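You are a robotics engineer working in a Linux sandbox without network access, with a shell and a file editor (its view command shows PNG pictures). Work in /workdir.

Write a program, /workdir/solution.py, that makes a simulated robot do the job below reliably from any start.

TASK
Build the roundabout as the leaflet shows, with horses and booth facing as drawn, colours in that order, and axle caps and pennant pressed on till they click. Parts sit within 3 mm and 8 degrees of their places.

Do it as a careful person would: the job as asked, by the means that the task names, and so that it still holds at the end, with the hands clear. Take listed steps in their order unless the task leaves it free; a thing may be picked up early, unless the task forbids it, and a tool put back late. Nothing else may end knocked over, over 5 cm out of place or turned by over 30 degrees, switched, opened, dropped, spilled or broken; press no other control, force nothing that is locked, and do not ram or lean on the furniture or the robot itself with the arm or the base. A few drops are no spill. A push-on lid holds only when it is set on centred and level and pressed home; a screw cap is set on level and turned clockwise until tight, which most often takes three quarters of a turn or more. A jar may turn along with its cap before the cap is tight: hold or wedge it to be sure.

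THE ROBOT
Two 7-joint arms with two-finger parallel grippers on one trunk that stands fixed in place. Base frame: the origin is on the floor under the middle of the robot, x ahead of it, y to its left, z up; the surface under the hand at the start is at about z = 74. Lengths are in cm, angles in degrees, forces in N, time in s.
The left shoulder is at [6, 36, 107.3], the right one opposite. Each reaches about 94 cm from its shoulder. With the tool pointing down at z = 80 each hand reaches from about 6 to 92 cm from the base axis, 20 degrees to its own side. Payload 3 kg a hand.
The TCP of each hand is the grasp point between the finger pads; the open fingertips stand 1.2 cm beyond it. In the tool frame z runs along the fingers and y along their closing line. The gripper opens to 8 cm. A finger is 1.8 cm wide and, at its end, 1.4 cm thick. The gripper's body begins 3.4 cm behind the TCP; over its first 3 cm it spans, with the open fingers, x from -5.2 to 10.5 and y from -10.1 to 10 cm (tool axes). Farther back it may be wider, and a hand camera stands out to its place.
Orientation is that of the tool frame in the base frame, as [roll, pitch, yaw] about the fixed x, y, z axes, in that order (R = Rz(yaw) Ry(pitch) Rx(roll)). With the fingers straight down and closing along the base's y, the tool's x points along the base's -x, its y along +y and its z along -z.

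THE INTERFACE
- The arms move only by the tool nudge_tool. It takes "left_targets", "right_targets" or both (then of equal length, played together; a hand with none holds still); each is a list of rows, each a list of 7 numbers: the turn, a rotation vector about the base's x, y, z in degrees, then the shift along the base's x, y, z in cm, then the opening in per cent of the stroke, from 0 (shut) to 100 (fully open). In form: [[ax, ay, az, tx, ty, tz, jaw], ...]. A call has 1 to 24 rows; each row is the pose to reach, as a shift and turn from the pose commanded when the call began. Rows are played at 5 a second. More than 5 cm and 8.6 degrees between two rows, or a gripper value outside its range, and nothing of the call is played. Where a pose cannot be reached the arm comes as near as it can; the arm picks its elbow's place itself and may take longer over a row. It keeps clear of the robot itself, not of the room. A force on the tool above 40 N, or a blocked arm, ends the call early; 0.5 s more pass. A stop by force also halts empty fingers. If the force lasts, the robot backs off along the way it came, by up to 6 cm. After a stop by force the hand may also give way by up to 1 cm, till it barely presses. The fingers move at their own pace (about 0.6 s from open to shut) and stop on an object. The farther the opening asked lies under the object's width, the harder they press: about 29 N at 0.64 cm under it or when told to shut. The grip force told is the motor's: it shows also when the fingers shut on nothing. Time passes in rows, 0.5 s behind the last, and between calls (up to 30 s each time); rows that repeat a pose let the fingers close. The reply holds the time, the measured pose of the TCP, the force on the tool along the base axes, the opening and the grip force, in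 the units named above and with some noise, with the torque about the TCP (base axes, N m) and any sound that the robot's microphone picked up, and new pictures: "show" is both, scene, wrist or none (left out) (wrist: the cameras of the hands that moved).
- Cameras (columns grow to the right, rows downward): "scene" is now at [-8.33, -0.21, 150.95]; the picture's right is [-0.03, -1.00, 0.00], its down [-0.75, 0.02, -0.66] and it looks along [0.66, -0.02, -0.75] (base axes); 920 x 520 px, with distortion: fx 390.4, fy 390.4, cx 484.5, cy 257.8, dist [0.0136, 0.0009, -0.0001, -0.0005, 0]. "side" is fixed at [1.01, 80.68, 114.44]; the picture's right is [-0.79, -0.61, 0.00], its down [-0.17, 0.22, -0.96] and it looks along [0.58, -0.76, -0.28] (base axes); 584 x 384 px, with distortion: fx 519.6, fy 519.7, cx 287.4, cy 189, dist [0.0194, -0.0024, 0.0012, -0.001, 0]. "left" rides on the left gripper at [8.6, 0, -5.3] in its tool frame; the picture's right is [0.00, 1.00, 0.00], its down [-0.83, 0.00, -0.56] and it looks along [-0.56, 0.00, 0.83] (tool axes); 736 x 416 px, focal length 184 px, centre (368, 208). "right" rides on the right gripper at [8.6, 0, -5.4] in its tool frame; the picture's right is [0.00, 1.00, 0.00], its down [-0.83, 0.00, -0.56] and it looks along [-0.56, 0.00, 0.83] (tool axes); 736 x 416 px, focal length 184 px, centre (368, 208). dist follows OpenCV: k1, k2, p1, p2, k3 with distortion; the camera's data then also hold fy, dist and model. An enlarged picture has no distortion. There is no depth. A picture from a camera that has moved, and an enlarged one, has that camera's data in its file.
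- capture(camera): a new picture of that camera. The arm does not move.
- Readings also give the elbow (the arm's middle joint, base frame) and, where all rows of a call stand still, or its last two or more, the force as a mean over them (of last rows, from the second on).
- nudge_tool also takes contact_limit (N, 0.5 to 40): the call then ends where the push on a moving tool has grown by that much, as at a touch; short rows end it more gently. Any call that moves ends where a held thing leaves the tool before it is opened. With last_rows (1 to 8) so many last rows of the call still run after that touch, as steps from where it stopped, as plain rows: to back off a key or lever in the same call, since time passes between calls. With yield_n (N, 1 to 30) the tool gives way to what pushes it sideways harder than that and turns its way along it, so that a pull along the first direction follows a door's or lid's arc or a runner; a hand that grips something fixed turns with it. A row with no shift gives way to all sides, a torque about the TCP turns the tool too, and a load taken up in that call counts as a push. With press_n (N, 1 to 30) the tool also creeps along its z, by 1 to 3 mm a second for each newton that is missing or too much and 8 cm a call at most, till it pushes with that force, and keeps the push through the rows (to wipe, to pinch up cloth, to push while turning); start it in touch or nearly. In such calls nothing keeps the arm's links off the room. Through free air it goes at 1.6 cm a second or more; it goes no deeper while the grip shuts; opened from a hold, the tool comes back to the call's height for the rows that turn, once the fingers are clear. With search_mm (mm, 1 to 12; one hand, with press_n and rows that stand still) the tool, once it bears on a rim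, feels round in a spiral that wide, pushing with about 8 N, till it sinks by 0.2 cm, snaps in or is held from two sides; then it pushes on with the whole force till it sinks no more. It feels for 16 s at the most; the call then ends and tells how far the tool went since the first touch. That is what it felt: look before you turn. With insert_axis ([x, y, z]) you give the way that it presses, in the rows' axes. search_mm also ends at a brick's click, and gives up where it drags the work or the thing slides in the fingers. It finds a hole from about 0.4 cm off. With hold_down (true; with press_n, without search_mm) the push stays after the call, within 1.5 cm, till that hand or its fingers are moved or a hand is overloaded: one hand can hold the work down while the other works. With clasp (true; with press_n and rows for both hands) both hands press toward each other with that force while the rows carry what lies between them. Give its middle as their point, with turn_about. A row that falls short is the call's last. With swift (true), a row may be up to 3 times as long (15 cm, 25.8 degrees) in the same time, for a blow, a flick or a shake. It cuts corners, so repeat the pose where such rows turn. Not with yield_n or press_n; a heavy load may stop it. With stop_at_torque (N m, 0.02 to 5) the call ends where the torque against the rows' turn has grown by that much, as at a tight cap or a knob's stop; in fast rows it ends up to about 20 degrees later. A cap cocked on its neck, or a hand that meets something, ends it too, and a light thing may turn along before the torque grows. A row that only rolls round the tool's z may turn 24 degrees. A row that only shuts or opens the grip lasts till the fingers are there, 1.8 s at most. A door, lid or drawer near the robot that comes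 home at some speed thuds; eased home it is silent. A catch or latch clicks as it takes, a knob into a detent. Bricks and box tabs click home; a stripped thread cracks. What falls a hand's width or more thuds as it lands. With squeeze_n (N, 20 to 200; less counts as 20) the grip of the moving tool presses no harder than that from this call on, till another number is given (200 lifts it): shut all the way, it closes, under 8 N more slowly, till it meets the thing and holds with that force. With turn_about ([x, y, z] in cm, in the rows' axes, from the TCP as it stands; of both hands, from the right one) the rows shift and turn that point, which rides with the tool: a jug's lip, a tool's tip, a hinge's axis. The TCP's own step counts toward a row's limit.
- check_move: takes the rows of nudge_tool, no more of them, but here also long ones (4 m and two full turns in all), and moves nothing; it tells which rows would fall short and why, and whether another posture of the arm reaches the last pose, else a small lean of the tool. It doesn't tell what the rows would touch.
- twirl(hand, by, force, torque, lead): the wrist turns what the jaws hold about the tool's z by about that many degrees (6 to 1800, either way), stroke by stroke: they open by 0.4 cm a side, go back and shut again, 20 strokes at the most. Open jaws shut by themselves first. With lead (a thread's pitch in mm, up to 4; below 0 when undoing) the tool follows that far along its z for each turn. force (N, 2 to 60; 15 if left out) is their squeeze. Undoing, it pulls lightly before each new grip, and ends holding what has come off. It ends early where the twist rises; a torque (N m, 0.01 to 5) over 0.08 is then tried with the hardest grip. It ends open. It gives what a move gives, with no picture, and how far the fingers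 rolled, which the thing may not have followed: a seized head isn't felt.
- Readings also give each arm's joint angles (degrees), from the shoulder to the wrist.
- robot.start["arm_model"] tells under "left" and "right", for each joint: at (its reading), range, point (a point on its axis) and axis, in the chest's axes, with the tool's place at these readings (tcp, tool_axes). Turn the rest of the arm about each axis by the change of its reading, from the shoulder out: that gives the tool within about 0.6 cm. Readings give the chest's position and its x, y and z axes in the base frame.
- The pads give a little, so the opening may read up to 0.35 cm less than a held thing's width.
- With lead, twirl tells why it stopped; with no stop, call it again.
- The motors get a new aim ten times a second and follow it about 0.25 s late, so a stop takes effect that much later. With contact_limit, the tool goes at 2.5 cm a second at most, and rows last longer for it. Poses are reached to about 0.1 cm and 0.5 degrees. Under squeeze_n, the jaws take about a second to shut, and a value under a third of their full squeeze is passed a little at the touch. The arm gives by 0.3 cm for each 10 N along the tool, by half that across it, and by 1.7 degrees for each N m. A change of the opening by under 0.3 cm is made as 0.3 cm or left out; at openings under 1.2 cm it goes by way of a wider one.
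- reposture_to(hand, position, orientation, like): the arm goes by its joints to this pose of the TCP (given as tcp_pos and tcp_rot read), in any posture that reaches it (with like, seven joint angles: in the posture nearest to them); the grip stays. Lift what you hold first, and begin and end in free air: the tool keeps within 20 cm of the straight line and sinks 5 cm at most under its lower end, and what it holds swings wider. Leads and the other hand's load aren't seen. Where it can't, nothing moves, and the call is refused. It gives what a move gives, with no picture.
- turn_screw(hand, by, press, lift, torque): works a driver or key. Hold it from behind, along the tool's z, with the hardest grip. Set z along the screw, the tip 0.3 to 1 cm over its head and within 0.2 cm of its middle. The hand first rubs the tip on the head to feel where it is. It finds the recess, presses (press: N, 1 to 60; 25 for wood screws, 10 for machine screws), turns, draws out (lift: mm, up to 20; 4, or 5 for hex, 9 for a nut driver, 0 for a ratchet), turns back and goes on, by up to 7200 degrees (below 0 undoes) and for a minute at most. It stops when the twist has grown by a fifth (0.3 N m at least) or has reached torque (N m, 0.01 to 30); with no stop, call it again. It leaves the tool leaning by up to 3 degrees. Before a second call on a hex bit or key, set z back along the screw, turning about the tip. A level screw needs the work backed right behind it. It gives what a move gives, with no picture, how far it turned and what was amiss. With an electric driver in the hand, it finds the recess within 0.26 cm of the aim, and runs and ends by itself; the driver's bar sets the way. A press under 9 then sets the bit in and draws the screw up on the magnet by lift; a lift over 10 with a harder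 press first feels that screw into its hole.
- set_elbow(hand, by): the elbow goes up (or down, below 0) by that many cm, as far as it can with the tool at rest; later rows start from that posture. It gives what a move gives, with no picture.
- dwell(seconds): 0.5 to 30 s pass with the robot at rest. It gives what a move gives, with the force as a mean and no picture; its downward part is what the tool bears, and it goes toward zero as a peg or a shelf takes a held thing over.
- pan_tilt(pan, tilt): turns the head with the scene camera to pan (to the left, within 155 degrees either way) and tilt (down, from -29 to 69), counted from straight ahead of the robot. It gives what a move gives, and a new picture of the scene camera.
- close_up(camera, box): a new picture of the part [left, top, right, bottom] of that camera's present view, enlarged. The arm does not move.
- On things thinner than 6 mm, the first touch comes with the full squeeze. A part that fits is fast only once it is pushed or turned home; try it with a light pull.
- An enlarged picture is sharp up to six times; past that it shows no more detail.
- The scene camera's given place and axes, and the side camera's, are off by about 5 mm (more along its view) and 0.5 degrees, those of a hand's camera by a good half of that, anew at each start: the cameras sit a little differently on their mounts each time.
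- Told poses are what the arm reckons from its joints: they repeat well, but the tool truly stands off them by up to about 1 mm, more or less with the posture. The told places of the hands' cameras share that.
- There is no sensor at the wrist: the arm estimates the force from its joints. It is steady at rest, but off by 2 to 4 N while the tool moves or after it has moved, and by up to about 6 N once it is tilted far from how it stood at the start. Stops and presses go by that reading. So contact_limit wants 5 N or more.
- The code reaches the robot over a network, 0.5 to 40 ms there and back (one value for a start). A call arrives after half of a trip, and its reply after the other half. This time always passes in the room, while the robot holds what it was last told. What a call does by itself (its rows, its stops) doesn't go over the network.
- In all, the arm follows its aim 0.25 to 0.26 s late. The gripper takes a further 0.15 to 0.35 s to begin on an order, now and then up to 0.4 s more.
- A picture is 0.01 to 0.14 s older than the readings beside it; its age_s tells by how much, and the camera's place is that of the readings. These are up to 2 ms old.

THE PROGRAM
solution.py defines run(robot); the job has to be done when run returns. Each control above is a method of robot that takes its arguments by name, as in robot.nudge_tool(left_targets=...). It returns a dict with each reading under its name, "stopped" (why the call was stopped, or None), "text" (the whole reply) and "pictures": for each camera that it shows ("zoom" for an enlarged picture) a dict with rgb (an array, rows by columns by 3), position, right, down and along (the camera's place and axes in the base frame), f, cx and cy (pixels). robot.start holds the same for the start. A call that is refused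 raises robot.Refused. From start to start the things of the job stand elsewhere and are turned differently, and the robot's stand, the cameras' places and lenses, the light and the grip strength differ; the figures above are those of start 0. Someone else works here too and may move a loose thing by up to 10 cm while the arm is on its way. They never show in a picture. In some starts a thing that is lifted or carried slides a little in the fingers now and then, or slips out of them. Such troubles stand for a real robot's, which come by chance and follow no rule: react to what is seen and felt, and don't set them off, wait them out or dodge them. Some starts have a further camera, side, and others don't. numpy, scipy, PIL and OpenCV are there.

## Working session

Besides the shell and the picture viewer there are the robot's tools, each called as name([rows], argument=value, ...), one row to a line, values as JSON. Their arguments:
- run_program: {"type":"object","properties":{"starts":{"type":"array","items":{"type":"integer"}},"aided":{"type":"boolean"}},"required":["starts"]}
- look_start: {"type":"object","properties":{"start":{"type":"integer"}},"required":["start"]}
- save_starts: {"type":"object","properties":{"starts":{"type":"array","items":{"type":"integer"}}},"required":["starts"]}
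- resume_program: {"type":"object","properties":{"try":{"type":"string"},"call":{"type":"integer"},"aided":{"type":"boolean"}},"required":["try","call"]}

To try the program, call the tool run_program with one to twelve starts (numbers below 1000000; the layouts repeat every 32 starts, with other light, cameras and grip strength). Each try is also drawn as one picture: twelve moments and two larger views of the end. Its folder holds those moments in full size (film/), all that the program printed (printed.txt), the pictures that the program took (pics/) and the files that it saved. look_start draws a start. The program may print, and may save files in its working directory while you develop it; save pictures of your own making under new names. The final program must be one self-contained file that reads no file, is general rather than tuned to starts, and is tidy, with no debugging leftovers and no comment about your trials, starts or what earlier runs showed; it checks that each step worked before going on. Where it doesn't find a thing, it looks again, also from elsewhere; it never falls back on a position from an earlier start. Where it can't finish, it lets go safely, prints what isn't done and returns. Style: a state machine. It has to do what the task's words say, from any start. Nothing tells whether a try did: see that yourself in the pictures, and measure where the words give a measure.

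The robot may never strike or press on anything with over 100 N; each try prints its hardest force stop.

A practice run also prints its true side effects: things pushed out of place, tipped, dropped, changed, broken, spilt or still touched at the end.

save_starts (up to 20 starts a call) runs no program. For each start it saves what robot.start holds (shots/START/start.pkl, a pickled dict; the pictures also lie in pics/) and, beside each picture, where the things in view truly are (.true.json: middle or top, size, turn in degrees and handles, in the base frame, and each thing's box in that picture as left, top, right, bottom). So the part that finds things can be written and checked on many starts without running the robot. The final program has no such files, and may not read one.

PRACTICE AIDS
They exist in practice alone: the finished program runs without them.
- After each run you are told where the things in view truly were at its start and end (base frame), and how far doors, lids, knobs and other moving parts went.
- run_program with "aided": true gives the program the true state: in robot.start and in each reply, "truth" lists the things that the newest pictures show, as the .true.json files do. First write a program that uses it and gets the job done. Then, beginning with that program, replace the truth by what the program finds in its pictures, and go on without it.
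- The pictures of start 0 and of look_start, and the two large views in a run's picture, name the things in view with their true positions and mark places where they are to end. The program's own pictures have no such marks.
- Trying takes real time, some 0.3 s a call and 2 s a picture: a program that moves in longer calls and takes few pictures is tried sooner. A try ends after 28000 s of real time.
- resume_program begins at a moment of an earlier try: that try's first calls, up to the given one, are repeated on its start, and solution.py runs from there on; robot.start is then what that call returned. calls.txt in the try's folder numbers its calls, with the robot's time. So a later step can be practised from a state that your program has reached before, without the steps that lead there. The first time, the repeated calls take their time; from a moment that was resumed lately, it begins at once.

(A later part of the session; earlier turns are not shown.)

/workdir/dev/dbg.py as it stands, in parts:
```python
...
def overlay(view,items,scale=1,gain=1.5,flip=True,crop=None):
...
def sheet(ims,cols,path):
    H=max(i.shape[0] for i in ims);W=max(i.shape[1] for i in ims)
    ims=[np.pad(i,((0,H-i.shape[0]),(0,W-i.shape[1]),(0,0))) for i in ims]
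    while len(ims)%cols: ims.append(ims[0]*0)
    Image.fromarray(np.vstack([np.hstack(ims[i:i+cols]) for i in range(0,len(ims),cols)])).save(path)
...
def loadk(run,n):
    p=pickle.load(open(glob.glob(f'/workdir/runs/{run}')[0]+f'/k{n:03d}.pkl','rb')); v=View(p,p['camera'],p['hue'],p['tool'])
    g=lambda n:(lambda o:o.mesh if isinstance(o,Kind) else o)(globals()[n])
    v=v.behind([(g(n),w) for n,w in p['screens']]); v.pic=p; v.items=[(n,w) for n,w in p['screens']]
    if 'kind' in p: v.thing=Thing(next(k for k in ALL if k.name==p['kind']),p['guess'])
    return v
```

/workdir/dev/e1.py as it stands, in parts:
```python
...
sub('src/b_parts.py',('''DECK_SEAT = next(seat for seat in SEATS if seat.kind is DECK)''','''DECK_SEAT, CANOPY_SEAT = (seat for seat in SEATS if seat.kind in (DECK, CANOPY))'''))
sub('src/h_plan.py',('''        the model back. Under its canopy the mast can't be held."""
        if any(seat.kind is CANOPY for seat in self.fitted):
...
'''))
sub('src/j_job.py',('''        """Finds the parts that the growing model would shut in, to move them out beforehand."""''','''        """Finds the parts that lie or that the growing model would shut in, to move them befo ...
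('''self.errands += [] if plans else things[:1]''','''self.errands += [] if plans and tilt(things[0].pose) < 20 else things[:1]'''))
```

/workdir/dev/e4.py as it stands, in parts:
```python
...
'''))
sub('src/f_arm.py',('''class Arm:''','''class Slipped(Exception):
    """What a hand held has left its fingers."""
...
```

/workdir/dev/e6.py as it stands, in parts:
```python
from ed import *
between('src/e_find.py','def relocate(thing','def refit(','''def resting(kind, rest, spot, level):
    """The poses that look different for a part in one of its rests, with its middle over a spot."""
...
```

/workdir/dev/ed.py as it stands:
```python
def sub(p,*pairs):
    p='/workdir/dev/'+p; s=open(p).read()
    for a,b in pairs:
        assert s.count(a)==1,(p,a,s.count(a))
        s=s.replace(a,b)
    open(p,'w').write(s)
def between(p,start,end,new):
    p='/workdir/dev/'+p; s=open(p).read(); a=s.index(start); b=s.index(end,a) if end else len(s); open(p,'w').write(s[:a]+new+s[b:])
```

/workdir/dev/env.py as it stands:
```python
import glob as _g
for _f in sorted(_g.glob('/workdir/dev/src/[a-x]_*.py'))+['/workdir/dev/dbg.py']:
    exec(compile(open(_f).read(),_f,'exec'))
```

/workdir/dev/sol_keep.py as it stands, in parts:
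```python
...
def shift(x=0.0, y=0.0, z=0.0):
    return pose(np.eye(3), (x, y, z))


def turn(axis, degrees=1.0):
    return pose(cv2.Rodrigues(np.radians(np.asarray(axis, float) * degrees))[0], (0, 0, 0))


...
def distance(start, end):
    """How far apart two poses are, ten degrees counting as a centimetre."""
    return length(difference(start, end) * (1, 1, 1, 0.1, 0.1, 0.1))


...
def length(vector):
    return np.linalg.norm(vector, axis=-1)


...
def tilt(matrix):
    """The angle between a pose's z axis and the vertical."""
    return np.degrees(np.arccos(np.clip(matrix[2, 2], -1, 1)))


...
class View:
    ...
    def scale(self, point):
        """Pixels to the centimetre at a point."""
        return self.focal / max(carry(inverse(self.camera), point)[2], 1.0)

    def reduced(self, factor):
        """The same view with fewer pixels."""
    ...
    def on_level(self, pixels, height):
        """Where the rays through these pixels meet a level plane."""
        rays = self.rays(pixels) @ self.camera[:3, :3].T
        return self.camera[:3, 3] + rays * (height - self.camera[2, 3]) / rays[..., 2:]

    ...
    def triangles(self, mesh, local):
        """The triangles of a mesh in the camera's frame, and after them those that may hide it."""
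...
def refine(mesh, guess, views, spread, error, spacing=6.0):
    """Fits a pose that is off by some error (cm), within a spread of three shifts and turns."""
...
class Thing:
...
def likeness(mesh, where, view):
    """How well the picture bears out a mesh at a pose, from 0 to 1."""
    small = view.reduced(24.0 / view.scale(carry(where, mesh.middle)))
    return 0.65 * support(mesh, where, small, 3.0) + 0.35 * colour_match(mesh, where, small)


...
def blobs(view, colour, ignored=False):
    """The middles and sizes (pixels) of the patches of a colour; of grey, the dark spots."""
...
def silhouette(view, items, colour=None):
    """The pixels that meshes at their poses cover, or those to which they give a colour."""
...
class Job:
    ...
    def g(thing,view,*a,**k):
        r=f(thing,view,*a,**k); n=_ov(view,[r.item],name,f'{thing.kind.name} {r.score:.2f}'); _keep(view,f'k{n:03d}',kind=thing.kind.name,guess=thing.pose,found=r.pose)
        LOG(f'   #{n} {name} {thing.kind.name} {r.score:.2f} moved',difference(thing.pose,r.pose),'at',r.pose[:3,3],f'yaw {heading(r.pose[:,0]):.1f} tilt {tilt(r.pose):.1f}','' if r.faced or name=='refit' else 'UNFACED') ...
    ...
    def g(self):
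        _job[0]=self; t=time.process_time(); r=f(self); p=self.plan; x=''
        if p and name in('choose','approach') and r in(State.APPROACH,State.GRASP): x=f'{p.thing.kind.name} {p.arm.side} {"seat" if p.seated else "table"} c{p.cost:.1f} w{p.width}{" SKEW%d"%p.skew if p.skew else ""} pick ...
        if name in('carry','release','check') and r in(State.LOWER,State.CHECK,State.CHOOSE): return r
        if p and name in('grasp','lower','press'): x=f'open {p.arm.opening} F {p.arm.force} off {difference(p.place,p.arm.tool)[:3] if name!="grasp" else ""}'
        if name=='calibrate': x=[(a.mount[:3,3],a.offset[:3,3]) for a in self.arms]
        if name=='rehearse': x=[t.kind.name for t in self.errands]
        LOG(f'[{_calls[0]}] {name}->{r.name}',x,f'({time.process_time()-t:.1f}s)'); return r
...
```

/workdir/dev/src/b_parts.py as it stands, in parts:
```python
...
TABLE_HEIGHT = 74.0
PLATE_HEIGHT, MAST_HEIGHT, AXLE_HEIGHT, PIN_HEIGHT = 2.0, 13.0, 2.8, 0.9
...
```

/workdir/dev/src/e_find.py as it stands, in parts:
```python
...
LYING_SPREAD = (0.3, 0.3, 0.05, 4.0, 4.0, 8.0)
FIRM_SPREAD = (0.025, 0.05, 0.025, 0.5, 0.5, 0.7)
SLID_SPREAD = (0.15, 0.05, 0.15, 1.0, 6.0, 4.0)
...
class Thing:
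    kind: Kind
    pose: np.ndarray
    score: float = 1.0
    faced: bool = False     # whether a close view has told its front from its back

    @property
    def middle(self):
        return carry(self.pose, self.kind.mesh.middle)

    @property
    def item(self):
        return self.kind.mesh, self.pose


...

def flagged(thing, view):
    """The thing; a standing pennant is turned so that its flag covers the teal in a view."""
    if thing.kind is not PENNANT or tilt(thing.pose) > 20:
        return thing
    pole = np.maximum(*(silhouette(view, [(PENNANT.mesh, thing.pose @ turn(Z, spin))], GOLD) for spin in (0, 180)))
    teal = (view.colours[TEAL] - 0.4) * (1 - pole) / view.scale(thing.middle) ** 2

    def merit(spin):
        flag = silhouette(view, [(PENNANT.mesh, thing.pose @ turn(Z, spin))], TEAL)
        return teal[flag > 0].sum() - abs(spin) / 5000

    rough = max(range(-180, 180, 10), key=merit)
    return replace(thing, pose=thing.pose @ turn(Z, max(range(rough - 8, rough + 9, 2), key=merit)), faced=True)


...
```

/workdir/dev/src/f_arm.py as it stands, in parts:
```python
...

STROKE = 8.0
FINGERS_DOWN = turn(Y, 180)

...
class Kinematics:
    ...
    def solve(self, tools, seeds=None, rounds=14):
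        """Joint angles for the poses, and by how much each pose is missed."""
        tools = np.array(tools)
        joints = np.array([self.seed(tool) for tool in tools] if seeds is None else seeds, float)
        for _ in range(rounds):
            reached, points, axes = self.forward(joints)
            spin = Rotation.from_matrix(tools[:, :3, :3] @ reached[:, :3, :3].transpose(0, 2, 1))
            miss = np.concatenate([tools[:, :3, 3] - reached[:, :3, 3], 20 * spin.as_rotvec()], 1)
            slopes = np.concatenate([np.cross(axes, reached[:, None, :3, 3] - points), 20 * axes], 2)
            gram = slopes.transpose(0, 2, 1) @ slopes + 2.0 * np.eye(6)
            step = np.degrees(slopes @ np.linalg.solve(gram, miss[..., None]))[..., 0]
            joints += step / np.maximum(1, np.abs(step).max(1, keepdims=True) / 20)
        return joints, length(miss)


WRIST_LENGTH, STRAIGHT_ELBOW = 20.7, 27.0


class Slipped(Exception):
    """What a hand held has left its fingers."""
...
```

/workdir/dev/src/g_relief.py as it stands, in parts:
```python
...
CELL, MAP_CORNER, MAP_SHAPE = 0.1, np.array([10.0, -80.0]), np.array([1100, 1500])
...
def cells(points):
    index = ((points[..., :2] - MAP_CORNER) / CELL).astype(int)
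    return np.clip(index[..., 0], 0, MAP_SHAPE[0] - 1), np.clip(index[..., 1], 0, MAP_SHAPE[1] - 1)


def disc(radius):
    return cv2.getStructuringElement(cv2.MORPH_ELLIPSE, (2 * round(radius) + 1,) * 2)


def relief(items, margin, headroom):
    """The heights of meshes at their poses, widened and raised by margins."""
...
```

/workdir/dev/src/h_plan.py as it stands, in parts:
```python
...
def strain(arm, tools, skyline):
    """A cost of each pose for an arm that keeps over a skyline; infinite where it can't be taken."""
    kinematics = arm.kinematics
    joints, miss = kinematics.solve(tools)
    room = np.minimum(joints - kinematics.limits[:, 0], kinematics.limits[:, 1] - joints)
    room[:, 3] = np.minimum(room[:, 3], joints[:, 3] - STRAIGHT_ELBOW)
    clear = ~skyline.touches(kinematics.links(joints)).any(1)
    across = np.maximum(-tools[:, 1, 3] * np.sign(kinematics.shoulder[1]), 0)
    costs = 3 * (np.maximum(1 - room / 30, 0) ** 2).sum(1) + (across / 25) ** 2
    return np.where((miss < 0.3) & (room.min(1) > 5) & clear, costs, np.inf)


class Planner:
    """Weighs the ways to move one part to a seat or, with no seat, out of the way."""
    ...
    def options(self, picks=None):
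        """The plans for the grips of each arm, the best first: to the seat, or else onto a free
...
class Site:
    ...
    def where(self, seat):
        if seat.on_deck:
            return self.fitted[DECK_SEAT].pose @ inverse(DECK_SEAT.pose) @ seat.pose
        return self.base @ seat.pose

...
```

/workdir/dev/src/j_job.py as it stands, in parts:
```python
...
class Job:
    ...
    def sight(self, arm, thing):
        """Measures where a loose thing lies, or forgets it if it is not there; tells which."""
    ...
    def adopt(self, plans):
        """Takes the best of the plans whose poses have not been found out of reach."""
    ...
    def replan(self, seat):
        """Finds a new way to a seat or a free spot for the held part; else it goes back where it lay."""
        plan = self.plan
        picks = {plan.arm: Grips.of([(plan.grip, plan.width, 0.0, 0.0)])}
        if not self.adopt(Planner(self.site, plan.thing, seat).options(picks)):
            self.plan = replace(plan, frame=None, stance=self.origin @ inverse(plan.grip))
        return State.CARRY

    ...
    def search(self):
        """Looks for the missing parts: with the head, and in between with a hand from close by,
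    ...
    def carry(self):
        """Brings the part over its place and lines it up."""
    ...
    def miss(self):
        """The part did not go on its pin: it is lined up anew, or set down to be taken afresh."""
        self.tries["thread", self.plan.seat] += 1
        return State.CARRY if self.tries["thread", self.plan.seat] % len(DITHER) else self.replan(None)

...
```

```bash
cd /workdir/dev && cat src/c_fit.py src/d_scene.py; cat dbg.py
```

```text
# ---------------------------------------------------------------------------------------------
# Pictures, and fitting meshes to their edges
# ---------------------------------------------------------------------------------------------

def told_camera(picture):
    axes = np.column_stack([picture["right"], picture["down"], picture["along"]])
    return pose(Rotation.from_matrix(axes).as_matrix(), picture["position"])


# Each colour is a stretch, and a width round it, in the plane of log(red / green) and
# log(blue / green) that has the table's hue at zero.
HUES = {RED: ((0.5, -0.07), (1.6, -0.16), 0.14), TEAL: ((-0.26, -0.01), (-1.0, -0.03), 0.11),
        GOLD: ((0.18, -0.52), (0.3, -1.4), 0.15), PURPLE: ((0.17, 0.15), (0.36, 0.42), 0.09),
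        CREAM: ((0.09, -0.16), (0.11, -0.24), 0.09), GREY: ((0.0, 0.0), (0.04, -0.03), 0.08)}
DIRECTIONS = 8
EDGE_SLOPE = 0.04
EDGE_TRUST = 0.1


class View:
    """A picture with the pose of its camera and the table's hue as that camera sees it."""

    def __init__(self, picture, camera, table_hue=None, tool=None):
        self.rgb, self.camera, self.table_hue, self.tool = picture["rgb"], camera, table_hue, tool
        self.focal, self.centre = picture["f"], np.array([picture["cx"], picture["cy"]]) - 0.5
        self.size = np.array(self.rgb.shape[1::-1])
        self.screens, self.smaller = [], {}

    def shades(self):
        return np.log(cv2.GaussianBlur(self.rgb.astype(np.float32), (0, 0), 0.8) + 16)

    def hues(self):
        return self.shades[..., ::2] - self.shades[..., 1:2]

    def commonest_hue(self, but=()):
        """The hue that most of the picture has, outside some meshes at their poses."""
        hues = self.hues[::3, ::3][silhouette(self, but)[::3, ::3] == 0]
        hue = np.median(hues, axis=0)
        for width in (0.1, 0.05, 0.03, 0.03):
            hue = np.average(hues, axis=0, weights=1 / (1 + (length(hues - hue) / width) ** 4))
        return hue

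    def colours(self):
        """For each colour, how much each pixel looks like it."""
        chroma = self.hues - np.float32(self.table_hue)
        likeness = []
        for colour in range(len(HUES)):
            start, end, width = (np.float32(entry) for entry in HUES[colour])
            share = np.clip((chroma - start) @ (end - start) / length(end - start) ** 2, 0, 1)
            miss = length(chroma - start - share[..., None] * (end - start))
            likeness.append(1 / (1 + (miss / width) ** 4))
        return np.array(likeness)

    def features(self):
        """The colours, and after them how clear an edge there is across each direction."""
        gx, gy = (cv2.Sobel(self.shades, -1, *order, scale=1 / 8) for order in ((1, 0), (0, 1)))
        slopes = [length(gx * np.float32(np.cos(a)) + gy * np.float32(np.sin(a)))
                  for a in np.arange(DIRECTIONS) * np.pi / DIRECTIONS]
        edges = [cv2.GaussianBlur(np.maximum(slope - other, 0) / (slope + EDGE_SLOPE), (0, 0), 0.7)
                 for slope, other in zip(slopes, np.roll(slopes, DIRECTIONS // 2, axis=0))]
        return np.concatenate([self.colours, edges])

    def scale(self, point):
        """Pixels to the centimetre at a point."""
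        return self.focal / max(carry(inverse(self.camera), point)[2], 1.0)

    def reduced(self, factor):
        """The same view with fewer pixels."""
        divisor = int(1 / factor + 0.35)
        if divisor < 2:
            return self
        if divisor not in self.smaller:
            rgb = cv2.resize(self.rgb, None, fx=1 / divisor, fy=1 / divisor, interpolation=cv2.INTER_AREA)
            cx, cy = (self.centre + 0.5) / divisor
            self.smaller[divisor] = View(dict(rgb=rgb, f=self.focal / divisor, cx=cx, cy=cy), None, self.table_hue)
        small = self.smaller[divisor]
        small.camera, small.screens = self.camera, self.screens
        return small

    def pixels(self, local):
        return self.centre + self.focal * local[..., :2] / np.maximum(local[..., 2:], 1e-3)

    def project(self, points):
        return self.pixels(carry(inverse(self.camera), points))

    def rays(self, pixels):
        flat = (np.asarray(pixels, float) - self.centre) / self.focal
        return np.concatenate([flat, np.ones_like(flat[..., :1])], axis=-1)

    def on_level(self, pixels, height):
        """Where the rays through these pixels meet a level plane."""
        rays = self.rays(pixels) @ self.camera[:3, :3].T
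        return self.camera[:3, 3] + rays * (height - self.camera[2, 3]) / rays[..., 2:]

    def shows(self, pixels, margin=0.0):
        return ((pixels >= margin) & (pixels <= self.size - 1 - margin)).all(-1)

    def behind(self, items):
        """The same view, in which these meshes at their poses hide what lies behind them."""
        other = copy.copy(self)
        other.screens = [(mesh, inverse(self.camera) @ where) for mesh, where in items]
        return other

    def triangles(self, mesh, local):
        """The triangles of a mesh in the camera's frame, and after them those that may hide it."""
        middle, triangles = carry(local, mesh.middle), [carry(local, mesh.triangles)]
        for screen, where in self.screens:
            other = carry(where, screen.middle)
            widths = np.arcsin(np.minimum((mesh.radius / length(middle), screen.radius / length(other)), 1))
            if np.arccos(np.clip(unit(middle) @ unit(other), -1, 1)) < widths.sum():
                triangles.append(carry(where, screen.triangles))
        return np.concatenate(triangles)


def sample(image, pixels):
    pixels = pixels.astype(np.float32)
    return cv2.remap(image, pixels[..., 0], pixels[..., 1], cv2.INTER_LINEAR,
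                     borderMode=cv2.BORDER_REPLICATE)


@dataclass
class Contour:
    """Points on the visible edges of a mesh, and where the picture has an edge next to each."""
    edge: np.ndarray
    fraction: np.ndarray
    points: np.ndarray
    pixels: np.ndarray
    across: np.ndarray
    weight: np.ndarray
    offset: np.ndarray = None
    strength: np.ndarray = None


def contour(mesh, local, view, spacing=6.0):
    """The visible edges of a mesh whose pose is given in the camera's frame."""
    eye = inverse(local)[:3, 3]
    first, second = (((eye - mesh.starts) * normals).sum(1) > 0 for normals in mesh.normals)
    edges = np.flatnonzero((first != second) | (mesh.sharp & first))
    spans = view.pixels(carry(local, mesh.ends[edges])) - view.pixels(carry(local, mesh.starts[edges]))
    shares = np.minimum(length(spans) / spacing, 80)
    counts = np.where(shares > 0.15, np.ceil(shares), 0).astype(int)
    index = np.repeat(np.arange(len(edges)), counts)
    fraction = (np.arange(len(index)) - (np.cumsum(counts) - counts)[index] + 0.5) / counts[index]
    edge = edges[index]
    points = mesh.starts[edge] + (mesh.ends[edge] - mesh.starts[edge]) * fraction[:, None]
    rays = carry(local, points)
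    pixels = view.pixels(rays)
    seen = np.flatnonzero(view.shows(pixels, 3) & (rays[:, 2] > 1))
    depth, _ = cast(view.triangles(mesh, local), rays[seen])
    seen = seen[(1 - depth) * length(rays[seen]) < 0.04]
    across = unit(spans[index] @ np.array([[0.0, 1.0], [-1.0, 0.0]]))
    weight = shares[index] / counts[index]
    return Contour(edge[seen], fraction[seen], points[seen], pixels[seen], across[seen], weight[seen])


def find_edges(line, view, reach):
    """Looks across the contour, so many pixels either way, for the nearest clear edge."""
    if not len(line.points):
        line.offset = line.strength = np.zeros(0)
        return line
    steps = np.arange(-np.ceil(reach) - 3, np.ceil(reach) + 4)
    along = line.across @ np.array([[0.0, 1.0], [-1.0, 0.0]])
    track = line.pixels[:, None] + line.across[:, None] * steps[:, None]
    profile = sum(sample(view.shades, track + side * along[:, None]) for side in (-1.5, 0, 1.5)) / 3
    slope = length(profile[:, 2:] - profile[:, :-2]) / 2
    before, here, after = slope[:, :-2], slope[:, 1:-1], slope[:, 2:]
    steps = steps[2:-2]
    clear = here / (here + EDGE_SLOPE)
    merit = clear * (here >= before) * (here >= after) * np.exp(-0.5 * (steps / reach) ** 2)
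    rows, best = np.arange(len(merit)), merit.argmax(1)
    before, here, after = before[rows, best], here[rows, best], after[rows, best]
    line.offset = steps[best] + np.clip((after - before) / (2 * (2 * here - before - after) + 1e-9), -1, 1)
    line.strength = np.clip((here / EDGE_SLOPE - 0.25) * 2, 0, 1) * (merit[rows, best] > 0)
    return line


def align(tracks, spread, reaches, start=None, spacing=6.0):
    """Finds the parameters that lay meshes on the edges of their pictures.

    A track is (mesh, view, place), where place(parameters) is the mesh's pose in the view's
    camera frame. The parameters are expected within their spread of zero."""
    spread = np.asarray(spread, float)
    values = np.zeros(len(spread)) if start is None else np.array(start, float)
    free = np.flatnonzero(spread > 0)
    for reach in reaches:
        lines = [find_edges(contour(mesh, place(values), view, spacing), view, reach)
                 for mesh, view, place in tracks]

        def misses(trial):
            return np.concatenate([
                ((view.pixels(carry(place(trial), line.points)) - line.pixels) * line.across).sum(1)
                - line.offset for (_, view, place), line in zip(tracks, lines)])

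        miss = misses(values)
        probes = np.diag(spread * 1e-3)[free]
        slopes = np.column_stack([(misses(values + probe) - miss) * 1e3 for probe in probes])
        trust = np.concatenate([line.weight * line.strength for line in lines]) * EDGE_TRUST
        step = np.zeros(len(free))
        for scale in np.geomspace(reach, max(reach / 4, 0.7), 6):
            weight = trust / (1 + ((miss + slopes @ step) / scale) ** 2) ** 2
            step = np.linalg.solve((slopes.T * weight) @ slopes + np.eye(len(free)),
                                   -(slopes.T * weight) @ miss - values[free] / spread[free])
        values[free] += step * spread[free]
    return values


def support(mesh, where, view, spacing=5.0):
    """The share of a mesh's visible edges that the picture bears out."""
    line = find_edges(contour(mesh, inverse(view.camera) @ where, view, spacing), view, 2.0)
    close = np.exp(-0.5 * (line.offset / 1.3) ** 2)
    return (line.weight * line.strength * close).sum() / (line.weight.sum() + 3)


def refine(mesh, guess, views, spread, error, spacing=6.0):
    """Fits a pose that is off by some error (cm), within a spread of three shifts and turns."""
    scale = max(view.scale(guess[:3, 3]) for view in views)
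    reaches = np.geomspace(np.clip(error * scale, 3, 40), 2, 5)
    tracks = [(mesh, view, lambda step, back=inverse(view.camera): back @ nudged(guess, step))
              for view in views]
    return nudged(guess, align(tracks, spread, reaches, spacing=spacing))


def surface(mesh, local, view, count=250):
    """Pixels spread over the visible surface of a mesh, and the colours that they should have."""
    corners = view.pixels(carry(local, mesh.vertices))
    low, high = np.clip(corners.min(0), 0, view.size - 1), np.clip(corners.max(0), 0, view.size - 1)
    step = max(np.sqrt(np.prod(high - low) / count), 1.0)
    pixels = np.stack(np.meshgrid(*(np.arange(a + step / 2, b, step) for a, b in zip(low, high))), -1)
    pixels = pixels.reshape(-1, 2)
    _, which = cast(view.triangles(mesh, local), view.rays(pixels))
    own = (which >= 0) & (which < len(mesh.triangles))
    return pixels[own], mesh.colours[which[own]]


def colour_match(mesh, where, view):
    """The share of a mesh's visible surface that has the right colour in the picture."""
    pixels, colours = surface(mesh, inverse(view.camera) @ where, view)
    columns, rows = np.round(pixels).astype(int).T
    return view.colours[colours, rows, columns].sum() / (len(colours) + 2)


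def search(mesh, guess, view, reach):
    """Slides a mesh level over the picture by up to a reach (cm): the best score and its pose."""
    local = inverse(view.camera) @ guess
    line = contour(mesh, local, view, 3.0)
    pixels, colours = surface(mesh, local, view)
    directions = np.round(np.radians(heading(line.across.T)) / np.pi * DIRECTIONS).astype(int)
    channels = np.concatenate([colours, len(HUES) + directions % DIRECTIONS])
    weights = np.concatenate([np.full(len(colours), 0.4 / (len(colours) + 2)),
                              line.weight / (line.weight.sum() + 3)])
    spots = np.round(np.concatenate([pixels, line.pixels])).astype(int)
    middle = carry(guess, mesh.middle)
    span = int(np.ceil(reach * view.scale(middle)))
    scores = np.zeros((2 * span + 1, 2 * span + 1), np.float32)
    for channel, weight, (x, y) in zip(channels, weights.astype(np.float32), spots):
        left, top = max(x - span, 0), max(y - span, 0)
        window = view.features[channel, top:y + span + 1, left:x + span + 1]
        left, top = left - x + span, top - y + span
        scores[top:top + window.shape[0], left:left + window.shape[1]] += weight * window
    best = np.array(np.unravel_index(scores.argmax(), scores.shape))[::-1] - span
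    return scores.max(), shift(*(view.on_level(view.project(middle) + best, middle[2]) - middle)) @ guess


def scene_view(robot):
    """The table as the head sees it, put together from enlarged pictures."""
    wide = robot.pan_tilt(pan=0, tilt=45)["pictures"]["scene"]
    camera, zoom = told_camera(wide), 3.6
    whole = View(wide, camera)
    corners = whole.project([(x, y, TABLE_HEIGHT) for x in (24, 104) for y in (-62, 54)])
    low, high = np.maximum(corners.min(0), 0), np.minimum(corners.max(0), whole.size)
    centre = (whole.centre - low) * zoom
    size = ((high - low) * zoom).astype(int)
    rgb, tile = np.zeros((size[1], size[0], 3), np.uint8), whole.size / zoom
    counts = np.ceil((high - low + 8) / (tile - 8)).astype(int)
    for corner in itertools.product(*map(np.linspace, low - 4, high + 4 - tile, counts)):
        corner = np.clip(corner, 0, whole.size - tile)
        box = [int(round(edge)) for edge in (*corner, *(corner + tile))]
        piece = View(robot.close_up(camera="scene", box=box)["pictures"]["zoom"], camera)
        ratio = whole.focal * zoom / piece.focal
        warp = np.column_stack([ratio * np.eye(2), centre - ratio * piece.centre])
        gain = wide["rgb"][box[1]:box[3], box[0]:box[2]].mean() / piece.rgb.mean()
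        cv2.warpAffine(cv2.convertScaleAbs(piece.rgb, alpha=gain), warp, tuple(size), rgb,
                       cv2.INTER_CUBIC, cv2.BORDER_TRANSPARENT)
    view = View(dict(rgb=rgb, f=whole.focal * zoom, cx=centre[0] + 0.5, cy=centre[1] + 0.5), camera)
    view.table_hue = view.commonest_hue()
    return view
import pickle,glob,os,sys,time,json
from PIL import Image
np.set_printoptions(precision=3,suppress=True,linewidth=170)
def overlay(view,items,scale=1,gain=1.5,flip=True,crop=None):
    im=np.clip(view.rgb.astype(np.float32)*gain,0,255).astype(np.uint8)
    im=cv2.resize(im,None,fx=scale,fy=scale,interpolation=cv2.INTER_CUBIC)
    for mesh,T in items:
        l=contour(mesh,inverse(view.camera)@T,view,4/scale)
        for p in (l.pixels+.5)*scale-.5:
            x,y=int(round(p[0])),int(round(p[1]))
            im[y:y+1,x:x+1]=(0,255,0)
    if crop is not None:
        im=im[:,max(0,im.shape[1]//2-crop*scale//2):im.shape[1]//2+crop*scale//2]
    return np.ascontiguousarray(im[::-1,::-1] if flip else im)
def sheet(ims,cols,path):
    H=max(i.shape[0] for i in ims);W=max(i.shape[1] for i in ims)
    ims=[np.pad(i,((0,H-i.shape[0]),(0,W-i.shape[1]),(0,0))) for i in ims]
    while len(ims)%cols: ims.append(ims[0]*0)
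    Image.fromarray(np.vstack([np.hstack(ims[i:i+cols]) for i in range(0,len(ims),cols)])).save(path)
def label(im,t):
    cv2.putText(im,t,(4,14),0,.45,(255,255,0),1); return im
def loadv(path,mount=None,shade=None):
    p=pickle.load(open(path,'rb'))
    cam=p['camera'] if mount is None else p['tool']@mount
    v=View(p,cam,shade,p['tool']); v.pic=p
    if shade is None: v.table_hue=v.commonest_hue()
    return v
NAMES={'idler gear':IDLER,'red crank wheel':CRANK,'roundabout deck':DECK,'purple striped drum':PURPLE_DRUM,'red striped drum':RED_DRUM,'striped canopy':CANOPY,'thrust collar':COLLAR,'large gear':GEAR,'pay booth':BOOTH,'red horse':RED_HORSE,'teal horse':TEAL_HORSE,'yellow horse':YELLOW_HORSE,'axle cap':CAP}
ALL=[BOOTH,COLLAR,GEAR,IDLER,CRANK,CAP,CAP,DECK,RED_HORSE,RED_HORSE,TEAL_HORSE,TEAL_HORSE,YELLOW_HORSE,YELLOW_HORSE,PURPLE_DRUM,RED_DRUM,CANOPY,PENNANT]
def truth(s):
    out={}
    for f in glob.glob(f'/workdir/shots/{s%32}/**/*.true.json',recursive=True):
        d=json.load(open(f))
        for t in (d if isinstance(d,list) else d.get('things',d)): out[t['name'],tuple(t['centre'])]=t
    return list(out.values())
def loadk(run,n):
    p=pickle.load(open(glob.glob(f'/workdir/runs/{run}')[0]+f'/k{n:03d}.pkl','rb')); v=View(p,p['camera'],p['hue'],p['tool'])
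    g=lambda n:(lambda o:o.mesh if isinstance(o,Kind) else o)(globals()[n])
    v=v.behind([(g(n),w) for n,w in p['screens']]); v.pic=p; v.items=[(n,w) for n,w in p['screens']]
    if 'kind' in p: v.thing=Thing(next(k for k in ALL if k.name==p['kind']),p['guess'])
    return v
```

```bash
cd /workdir/dev && cat src/a_geometry.py
```

```text
import collections
import contextlib
import copy
import functools
import itertools
from dataclasses import dataclass, replace
from enum import Enum, auto
from typing import NamedTuple

import cv2
import numpy as np
from scipy.ndimage import grey_dilation
from scipy.optimize import least_squares
from scipy.spatial.transform import Rotation

X, Y, Z = np.eye(3)


# ---------------------------------------------------------------------------------------------
# Poses (4 x 4 matrices; cm and degrees)
# ---------------------------------------------------------------------------------------------

def pose(rotation, position):
    matrix = np.eye(4)
    matrix[:3, :3], matrix[:3, 3] = rotation, position
    return matrix


def shift(x=0.0, y=0.0, z=0.0):
    return pose(np.eye(3), (x, y, z))


def turn(axis, degrees=1.0):
    return pose(cv2.Rodrigues(np.radians(np.asarray(axis, float) * degrees))[0], (0, 0, 0))


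def inverse(matrix):
    return pose(matrix[:3, :3].T, -matrix[:3, :3].T @ matrix[:3, 3])


def carry(matrix, points):
    return np.asarray(points) @ matrix[:3, :3].T + matrix[:3, 3]


def nudged(matrix, step):
    """The pose shifted by step[:3] and turned about its own origin by step[3:], in outer axes."""
    return pose(turn(step[3:])[:3, :3] @ matrix[:3, :3], matrix[:3, 3] + step[:3])


def difference(start, end):
    """The step that nudges the one pose into the other."""
    spin = Rotation.from_matrix(end[:3, :3] @ start[:3, :3].T).as_rotvec(degrees=True)
    return np.concatenate([end[:3, 3] - start[:3, 3], spin])


def distance(start, end):
    """How far apart two poses are, ten degrees counting as a centimetre."""
    return length(difference(start, end) * (1, 1, 1, 0.1, 0.1, 0.1))


def raised(matrix, rise):
    return shift(z=rise) @ matrix


def spun(matrix, degrees, about):
    """The pose turned about the vertical through a point."""
    return shift(*about) @ turn(Z, degrees) @ shift(*np.negative(about)) @ matrix


def length(vector):
    return np.linalg.norm(vector, axis=-1)


def unit(vector):
    return vector / np.maximum(length(vector), 1e-12)[..., None]


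def heading(vector):
    return np.degrees(np.arctan2(vector[1], vector[0]))


def wrapped(degrees, period=360.0):
    return (degrees + period / 2) % period - period / 2


def tilt(matrix):
    """The angle between a pose's z axis and the vertical."""
    return np.degrees(np.arccos(np.clip(matrix[2, 2], -1, 1)))


# ---------------------------------------------------------------------------------------------
# Meshes
# ---------------------------------------------------------------------------------------------

RED, TEAL, GOLD, PURPLE, CREAM, GREY = range(6)


def lathe(profile, colours, at=(0.0, 0.0), sides=24):
    """A solid turned from a closed (radius, height) profile that runs outward along its foot.

    There is one colour for all, or one for each stretch of the profile; a tuple gives stripes."""
    angles = np.arange(sides) * 2 * np.pi / sides
    vertices = [(at[0] + max(r, 1e-3) * np.cos(a), at[1] + max(r, 1e-3) * np.sin(a), z)
                for r, z in profile for a in angles]
    faces = []
    for low in range(len(profile)):
        high = (low + 1) % len(profile)
        colour = colours[low] if isinstance(colours, list) else colours
        stripes = colour if isinstance(colour, tuple) else (colour,)
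        for side in range(sides):
            following = (side + 1) % sides
            corners = [low * sides + side, low * sides + following,
                       high * sides + following, high * sides + side]
            faces.append((corners, stripes[side * len(stripes) // sides]))
    return np.array(vertices), faces


def prism(outline, low, high, colour, frame=np.eye(4)):
    """A solid drawn out along the frame's z from an anticlockwise outline."""
    count = len(outline)
    vertices = carry(frame, [(x, y, z) for z in (low, high) for x, y in outline])
    faces = [(list(range(count))[::-1], colour), (list(range(count, 2 * count)), colour)]
    faces += [([i, (i + 1) % count, count + (i + 1) % count, count + i], colour)
              for i in range(count)]
    return vertices, faces


def rectangle(half_x, half_y, corner=0.0, steps=1, at=(0.0, 0.0)):
    """An outline with square, cut (one step) or rounded corners."""
    angles = np.linspace(0, np.pi / 2, steps + 1) if corner else [0.0]
    return [(at[0] + sx * (half_x - corner) + corner * np.cos(a + quarter * np.pi / 2),
             at[1] + sy * (half_y - corner) + corner * np.sin(a + quarter * np.pi / 2))
            for quarter, (sx, sy) in enumerate(((1, 1), (-1, 1), (-1, -1), (1, -1)))
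            for a in angles]


def circle(radius, at=(0.0, 0.0), sides=12):
    return [(at[0] + radius * np.cos(a), at[1] + radius * np.sin(a))
            for a in np.arange(sides) * 2 * np.pi / sides]


def patch(outline, height, colour, frame=np.eye(4)):
    """A flat mark, such as the mouth of a hole, that faces along the frame's z."""
    return (carry(frame, [(x, y, height + 0.002) for x, y in outline]),
            [(list(range(len(outline))), colour)])


def triangulate(points, normal):
    """Index triples that fill a flat polygon, by clipping its ears."""
    left, triangles = list(range(len(points))), []
    while len(left) > 4 or (len(left) == 4 and len(points) > 4):
        for k in range(len(left)):
            ear = [left[k - 1], left[k], left[(k + 1) % len(left)]]
            corners = points[ear]
            inward = np.cross(normal, np.roll(corners, -1, axis=0) - corners)
            others = points[[i for i in left if i not in ear]]
            inside = (((others[:, None] - corners) * inward).sum(-1) > 0).all(1)
            if (corners[2] - corners[0]) @ inward[0] > 0 and not inside.any():
                break
        triangles.append(ear)
        left.pop(k)
    return triangles + [[left[0], left[i], left[i + 1]] for i in range(1, len(left) - 1)]


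class Mesh:
    """Coloured triangles, and the edges between them that can show in a picture."""

    def __init__(self, *solids):
        triangles, colours, edges = [], [], []
        for vertices, faces in solids:
            sides = {}
            for corners, colour in faces:
                points = vertices[corners]
                normal = unit(np.cross(points, np.roll(points, -1, axis=0)).sum(0))
                for triple in triangulate(points, normal):
                    triangles.append(points[triple])
                    colours.append(colour)
                for pair in zip(corners, corners[1:] + corners[:1]):
                    sides.setdefault(tuple(sorted(pair)), []).append((normal, colour))
            for (a, b), meeting in sides.items():
                (first, colour), (second, other) = meeting[0], meeting[-1]
                sharp = len(meeting) == 1 or colour != other or first @ second < 0.8
                edges.append(np.concatenate([vertices[a], vertices[b], first, second, [sharp]]))
        triangles, edges = np.array(triangles), np.array(edges)
        areas = length(np.cross(triangles[:, 1] - triangles[:, 0], triangles[:, 2] - triangles[:, 0]))
        self.triangles, self.colours = triangles[areas > 1e-3], np.array(colours)[areas > 1e-3]
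        self.starts, self.ends = edges[:, 0:3], edges[:, 3:6]
        self.normals, self.sharp = (edges[:, 6:9], edges[:, 9:12]), edges[:, 12] > 0
        self.vertices = np.unique(self.triangles.reshape(-1, 3).round(3), axis=0)
        self.middle = (self.vertices.min(0) + self.vertices.max(0)) / 2
        self.radius = length(self.vertices - self.middle).max()

    @functools.cache
    def points(self, spacing):
        """Points all over the surface, about so far apart."""
        cloud = []
        for corners in self.triangles:
            sides = length(corners - np.roll(corners, 1, axis=0))
            apex, left, right = np.roll(corners, -sides.argmin() - 1, axis=0)
            out, over = np.meshgrid(*(np.linspace(0, 1, int(side / spacing) + 2)
                                      for side in (sides.max(), sides.min())))
            cloud.append(apex + out.reshape(-1, 1) * (left - apex + over.reshape(-1, 1) * (right - left)))
        cloud = np.concatenate([self.vertices, *cloud])
        cloud = cloud[np.argsort(-length(cloud - self.middle), kind="stable")]
        return cloud[np.unique(np.floor(cloud / spacing), axis=0, return_index=True)[1]]


def cast(triangles, rays):
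    """Along each ray from the origin: how many ray lengths to the first triangle, and which."""
    a, b, c = triangles.transpose(1, 0, 2)
    normals = np.cross(b - a, c - a)
    offsets = (normals * a).sum(1)
    facing = np.flatnonzero(offsets < 0)
    depth, which = np.full(len(rays), np.inf), np.full(len(rays), -1)
    a, b, c = a[facing], b[facing], c[facing]
    single = rays.astype(np.float32)
    inside = np.ones((len(rays), len(facing)), bool)
    for first, second in ((a, b), (b, c), (c, a)):
        inside &= single @ np.cross(first, second).astype(np.float32).T <= 0
    ray, face = np.nonzero(inside)
    face = facing[face]
    reach = offsets[face] / np.minimum((normals[face] * rays[ray]).sum(1), -1e-12)
    order = np.argsort(-reach)
    depth[ray[order]], which[ray[order]] = reach[order], face[order]
    return depth, which
```

```bash
cd /workdir/dev && python - <<'E'
from ed import *
sub('src/f_arm.py',
('''        """Joint angles for the poses, and by how much each pose is missed."""''',
 '''        """Joint angles for the poses, and by how much each pose is missed. The elbow swings
        out of its plain place where that keeps a joint off its limit."""'''),
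('''            gram = slopes.transpose(0, 2, 1) @ slopes + 2.0 * np.eye(6)
            step = np.degrees(slopes @ np.linalg.solve(gram, miss[..., None]))[..., 0]
''','''            back = np.radians(np.clip(joints, *(self.limits + (JOINT_MARGIN, -JOINT_MARGIN)).T) - joints)[..., None]
            damping = 2.0 + 400.0 * (back != 0)
            gram = slopes @ slopes.transpose(0, 2, 1) + damping * np.eye(7)
            step = np.degrees(np.linalg.solve(gram, slopes @ miss[..., None] + damping * back))[..., 0]
'''),
('''WRIST_LENGTH, STRAIGHT_ELBOW = 20.7, 27.0


''',''),
('''STROKE = 8.0
''','''STROKE, WRIST_LENGTH = 8.0, 20.7
STRAIGHT_ELBOW, JOINT_MARGIN = 27.0, 6.0
'''))
sub('src/h_plan.py',
('''    costs = 3 * (np.maximum(1 - room / 30, 0) ** 2).sum(1) + (across / 25) ** 2
    return np.where((miss < 0.3) & (room.min(1) > 5) & clear, costs, np.inf)''',
'''    costs = 3 * (np.maximum(1 - room / 30, 0) ** 2 + (room < JOINT_MARGIN + 1)).sum(1) + (across / 25) ** 2
    return np.where((miss < 0.3) & (room.min(1) > JOINT_MARGIN - 1) & clear, costs, np.inf)'''))
sub('src/j_job.py',
('''        if not self.adopt(Planner(self.site, plan.thing, seat).options(picks)):
''','''        plans = Planner(self.site, plan.thing, seat).options(picks)
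        if not self.adopt([replace(other, cost=other.cost + distance(plan.place, other.place) / 5) for other in plans]):
'''))
E
cat t34.py; python t34.py 28 2>&1 | tail -25
```

```text
from off import *
def simulate(s,verbose=False):
    site=survey(s); t0=time.time(); out=[]
    future=copy.copy(site); future.loose,future.fitted=list(site.loose),{}; errands=[]
    for seat in SEATS:
        things=[t for t in future.loose if t.kind is seat.kind]
        plans=[p for t in things for p in Planner(future,t,seat).options()[:1]]
        future.loose.remove(min(plans,key=lambda p:p.cost).thing if plans else things[0]); errands+=[] if plans else things[:1]
        future.fitted[seat]=Thing(seat.kind,future.where(seat))
    def put(p):
        T=p.place@inverse(p.grip); T=shift(*T[:2,3],74)@turn(Z,heading(T[:,0])) if tilt(T)<25 else T; p.thing.pose=T
    for t in errands:
        plans=Planner(site,t,None).options()
        out.append(f'  errand {t.kind.name} {t.middle.round(1)} '+(show(plans[0]) if plans else 'NONE'))
        if plans: put(plans[0])
    for seat in SEATS:
        for k in range(4):
            plans=[p for t in site.loose if t.kind is seat.kind for p in Planner(site,t,seat).options()]
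            if not plans: out.append(f'  {seat.kind.name} NONE'); site.fitted[seat]=Thing(seat.kind,site.where(seat)); break
            p=min(plans,key=lambda p:p.cost)
            if verbose or not p.seated or p.cost>4 or p.skew: out.append(f'  {seat.kind.name:13s} {show(p)} sk{p.skew} n{len(plans)}')
            if p.seated: site.loose.remove(p.thing); site.fitted[seat]=Thing(seat.kind,site.where(seat)); break
            put(p)
    print('start',s,site.base[:2,3].round(1),f'{time.time()-t0:.0f}s'); print('\n'.join(out),flush=True)
if __name__=='__main__':
    for s in sys.argv[1:]: simulate(int(s))
start 28 [64.7  8. ] 23s
  thrust collar l seat c6.4 w1.8 pick [58.3 21.7 75.6] y105 l-46 place [64.7  7.8 79.1] y-105 l-46 sk0.0 n286
  axle cap      r seat c9.6 w1.3 pick [ 92.1 -19.   75.7] y-150 l-46 place [64.8 -0.8 79.6] y-90 l-46 sk0.0 n60
  red horse     l seat c6.4 w3.35 pick [78.3 -7.1 77.1] y169 l-20 place [69.4  8.1 82.5] y0 l-20 sk0.0 n41
  red horse     r seat c6.1 w1.05 pick [ 80.1 -13.   77.1] y-37 l37 place [60.1  8.  82.5] y90 l37 sk18.0 n33
  yellow horse  l seat c5.4 w1.05 pick [76.  12.2 77.3] y84 l-38 place [62.6 12.1 82.7] y30 l-38 sk18.0 n8
  purple drum   l seat c5.5 w2.4 pick [74.9  6.9 76.2] y36 l-20 place [64.7  8.  85.3] y45 l-20 sk0.0 n56
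  pennant       l table c13.6 w1.4 pick [ 61.9 -22.4  75.6] y-170 l-46 place [48.6  0.7 75.6] y-129 l31 sk0.0 n186
```

```bash
cd /workdir/dev && cat > t53.py <<'E'
from env import *
PROPPED_SPREAD = (0.6, 0.6, 0.6, 12.0, 12.0, 12.0)

@functools.cache
def attitudes(kind):
    """Turns, some twenty degrees apart, that give all the looks that a part can have."""
    spins = np.arange(0, kind.period or 1, min(26, (kind.period or 1) / 3))
    return [turn(Z, bearing) @ turn(Y, lean) @ turn(Z, spin) for lean in range(14, 180, 20)
            for bearing in np.linspace(0, 360, round(18 * np.sin(np.radians(lean))), endpoint=False) for spin in spins]

def propped_guesses(kind, view, pixel, area, floor):
    """The poses along a line of sight in which a part just comes to rest on a floor of heights."""
    mesh = kind.mesh
    spots = view.on_level(pixel, TABLE_HEIGHT + np.arange(MAST_HEIGHT + 2, 0, -0.2)[:, None])
    guesses=[]
    for attitude in attitudes(kind):
        points = carry(attitude, mesh.points(0.5) - mesh.middle) + spots[:, None]
        sunk = (floor[cells(points)] > points[..., 2]).mean(1)
        spot = spots[np.argmax(sunk > 0.02)]
        guesses.append(shift(*spot) @ attitude @ shift(*-mesh.middle))
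    return guesses

if __name__=='__main__':
  run,kind=sys.argv[1],globals()[sys.argv[2]]; ims=[]
  for n in map(int,sys.argv[3:]):
    v=loadk(run,n); g=lambda n:(lambda o:o.mesh if isinstance(o,Kind) else o)(globals()[n]); known=[(g(a),b) for a,b in v.items]
    floor=np.maximum(relief(known,.1,0),TABLE_HEIGHT)
    taken=cv2.dilate(silhouette(v,known,kind.colour),disc(3)); found=[]
    for pixel,area in blobs(v,kind.colour,taken):
        spot=v.on_level(pixel,79); size=np.sqrt(area)/v.scale(spot)
        if not .7*kind.patch_size[0]<size<kind.patch_size[1] or length(spot-known[0][1][:3,3])>20: continue
        t0=time.time(); gs=propped_guesses(kind,v,pixel,area,floor); t1=time.time()
        small=v.reduced(7/v.scale(spot))
        hits=sorted((search(kind.mesh,g,small,.7+.25*kind.mesh.radius) for g in gs),key=lambda h:-h[0]); t2=time.time()
        mid=v.reduced(13/v.scale(spot)); res=[]
        for sc,w in hits[:12]:
            w=refine(kind.mesh,w,[mid],PROPPED_SPREAD,.6,3.); w=refine(kind.mesh,w,[mid],PROPPED_SPREAD,.25,3.)
            res.append(Thing(kind,w,likeness(kind.mesh,w,v)))
        print(n,pixel.round(),round(size,1),len(gs),f'{t1-t0:.1f} {t2-t1:.1f} {time.time()-t2:.1f}',[(round(h[0],2),round(r.score,2)) for h,r in zip(hits,res)])
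        found+=res
    if found:
        b=max(found,key=lambda t:t.score); b.pose=refine(kind.mesh,b.pose,[v],PROPPED_SPREAD,.08); print('  best',b.middle,tilt(b.pose),likeness(kind.mesh,b.pose,v))
        ims.append(cv2.resize(overlay(v,[b.item],gain=1.2),(736,416)))
  sheet(ims,2,'s1.png')
E
python t53.py 030_start31 CANOPY 116 117 118 119 121 123 2>&1 | sed 's/np.float[0-9]*//g' | cut -c1-260
```

```text
116 [500.  67.] 1.6 309 0.5 4.4 1.8 [((0.68), (0.89)), ((0.66), (0.89)), ((0.66), (0.49)), ((0.61), (0.49)), ((0.59), (0.49)), ((0.57), (0.49)), ((0.57), (0.43)), ((0.56), (0.47)), ((0.55), (0.5)), ((0.54), (0.44)), ((0.54), (0.59)), ((0.53), (0.41))]
  best [62.541 15.491 79.639] 64.21343627246343 0.8903602657843279
117 [628. 298.] 1.4 309 0.5 5.2 1.8 [((0.58), (0.41)), ((0.51), (0.44)), ((0.49), (0.26)), ((0.49), (0.41)), ((0.48), (0.31)), ((0.44), (0.26)), ((0.43), (0.38)), ((0.43), (0.28)), ((0.43), (0.31)), ((0.41), (0.38)), ((0.41), (0.34)), ((0.41), (0.42))]
  best [63.635 16.146 79.084] 55.24803082938784 0.4360835436398261
119 [546. 184.] 1.5 309 0.5 4.7 1.9 [((0.65), (0.49)), ((0.65), (0.89)), ((0.65), (0.47)), ((0.6), (0.52)), ((0.58), (0.47)), ((0.56), (0.46)), ((0.54), (0.38)), ((0.53), (0.44)), ((0.53), (0.38)), ((0.52), (0.89)), ((0.52), (0.41)), ((0.48), (0.41))]
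  best [62.521 15.5   79.676] 64.11567983506933 0.8860088893127973
121 [690. 237.] 1.3 309 0.5 4.6 1.5 [((0.64), (0.49)), ((0.57), (0.7)), ((0.57), (0.62)), ((0.56), (0.53)), ((0.56), (0.48)), ((0.56), (0.46)), ((0.55), (0.54)), ((0.51), (0.49)), ((0.47), (0.39)), ((0.47), (0.47)), ((0.45), (0.5)), ((0.45), (0.44))]
  best [63.039 15.529 79.064] 63.596582288676835 0.7140204322541384
123 [471. 373.] 1.0 309 0.5 5.7 3.7 [((0.5), (0.32)), ((0.47), (0.35)), ((0.45), (0.37)), ((0.45), (0.36)), ((0.43), (0.31)), ((0.43), (0.3)), ((0.42), (0.32)), ((0.41), (0.35)), ((0.41), (0.38)), ((0.41), (0.32)), ((0.41), (0.42)), ((0.4), (0.47))]
  best [69.9    4.147 86.453] 117.39934892270402 0.4640910287941864
```

```bash
cd /workdir/dev && cp -r src src_030 && python - <<'E'
from ed import *
sub('src/e_find.py',
('''FIRM_SPREAD =''','''PROPPED_SPREAD = (0.6, 0.6, 0.6, 12.0, 12.0, 12.0)
FIRM_SPREAD ='''),
('''    faced: bool = False     # whether a close view has told its front from its back
''','''    faced: bool = False     # whether a close view has told its front from its back
    propped: bool = False   # whether it lies on other things or leans against them
'''),
('''def flagged(thing, view):''','''@functools.cache
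def attitudes(kind):
    """Poses about the middle of a part's colour that give all its looks, within some degrees."""
    corners = kind.mesh.triangles[kind.mesh.colours == kind.colour].reshape(-1, 3)
    centred = shift(*-(corners.min(0) + corners.max(0)) / 2)
    spins = np.arange(0, kind.period, min(30, kind.period / 3)) if kind.period else [0]
    return [turn(Z, bearing) @ turn(Y, lean) @ turn(Z, spin) @ centred for lean in range(0, 181, 30) for spin in spins
            for bearing in np.linspace(0, 360, max(round(14 * np.sin(np.radians(lean))), 1), endpoint=False)]


def prop(kind, view, pixel, known, guesses=()):
    """The part that fits the picture best in any attitude, at rest on the known items somewhere
    along a pixel's line of sight."""
    mesh, guesses = kind.mesh, list(guesses)
    floor = np.maximum(cv2.morphologyEx(relief(known, 0.1, 0), cv2.MORPH_OPEN, disc(0.5 / CELL)), TABLE_HEIGHT)
    spots = view.on_level(pixel, TABLE_HEIGHT + np.arange(MAST_HEIGHT + 2, -1, -0.2)[:, None])
    for attitude in attitudes(kind):
        points = carry(attitude, mesh.points(0.5)) + spots[:, None]
        sunk = (floor[cells(points)] > points[..., 2]).mean(1) > 0.02
        guesses += [shift(*spot) @ attitude for spot in spots[1:][sunk[1:] > sunk[:-1]]]
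    rough, fine = (view.reduced(width / mesh.radius / view.scale(spots[-20])) for width in (30, 70))
    things = []
    for _, where in sorted((search(mesh, guess, rough, 1.0) for guess in guesses), key=lambda hit: -hit[0])[:16]:
        for picture, error in ((rough, 0.15), (fine, 0.08), (view, 0.02)):
            where = refine(mesh, where, [picture], PROPPED_SPREAD, error * mesh.radius, 3.0 + 3 * (picture is view))
        things.append(Thing(kind, where, likeness(mesh, where, view), faced=True, propped=True))
    return max(things, key=lambda thing: thing.score)


def flagged(thing, view):'''))
E
cat > t53.py <<'E'
from env import *
run,kind=sys.argv[1],globals()[sys.argv[2]]; ims=[]
for n in map(int,sys.argv[3:]):
    v=loadk(run,n); g=lambda n:(lambda o:o.mesh if isinstance(o,Kind) else o)(globals()[n]); known=[(g(a),b) for a,b in v.items]
    taken=cv2.dilate(silhouette(v,known,kind.colour),disc(3)); found=[]
    for pixel,area in blobs(v,kind.colour,taken):
        spot=v.on_level(pixel,79); size=np.sqrt(area)/v.scale(spot)
        if not .7*kind.patch_size[0]<size<kind.patch_size[1] or length(spot-known[0][1][:3,3])>20: continue
        t0=time.time(); b=prop(kind,v,pixel,known); found.append(b)
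        print(n,pixel.round(),round(size,1),f'{time.time()-t0:.1f}s',b.middle,f'{tilt(b.pose):.0f} {b.score:.2f}')
    if found:
        b=max(found,key=lambda t:t.score); ims.append(cv2.resize(overlay(v,[b.item],gain=1.2),(736,416)))
sheet(ims,2,'s1.png')
E
python t53.py 030_start31 CANOPY 116 117 118 119 121 123 124 125 126 2>&1 | cut -c1-260
```

```text
116 [500.  67.] 1.6 6.8s [62.541 15.491 79.639] 64 0.89
117 [628. 298.] 1.4 6.9s [63.525 16.324 78.881] 62 0.57
119 [546. 184.] 1.5 5.8s [62.521 15.5   79.676] 64 0.89
121 [690. 237.] 1.3 4.8s [62.911 15.59  79.353] 64 0.83
123 [471. 373.] 1.0 6.9s [67.839  3.816 85.007] 118 0.48
124 [371. 215.] 1.6 6.4s [62.536 15.519 79.685] 64 0.88
126 [ 76. 265.] 1.6 5.3s [62.572 15.498 79.725] 64 0.88
```

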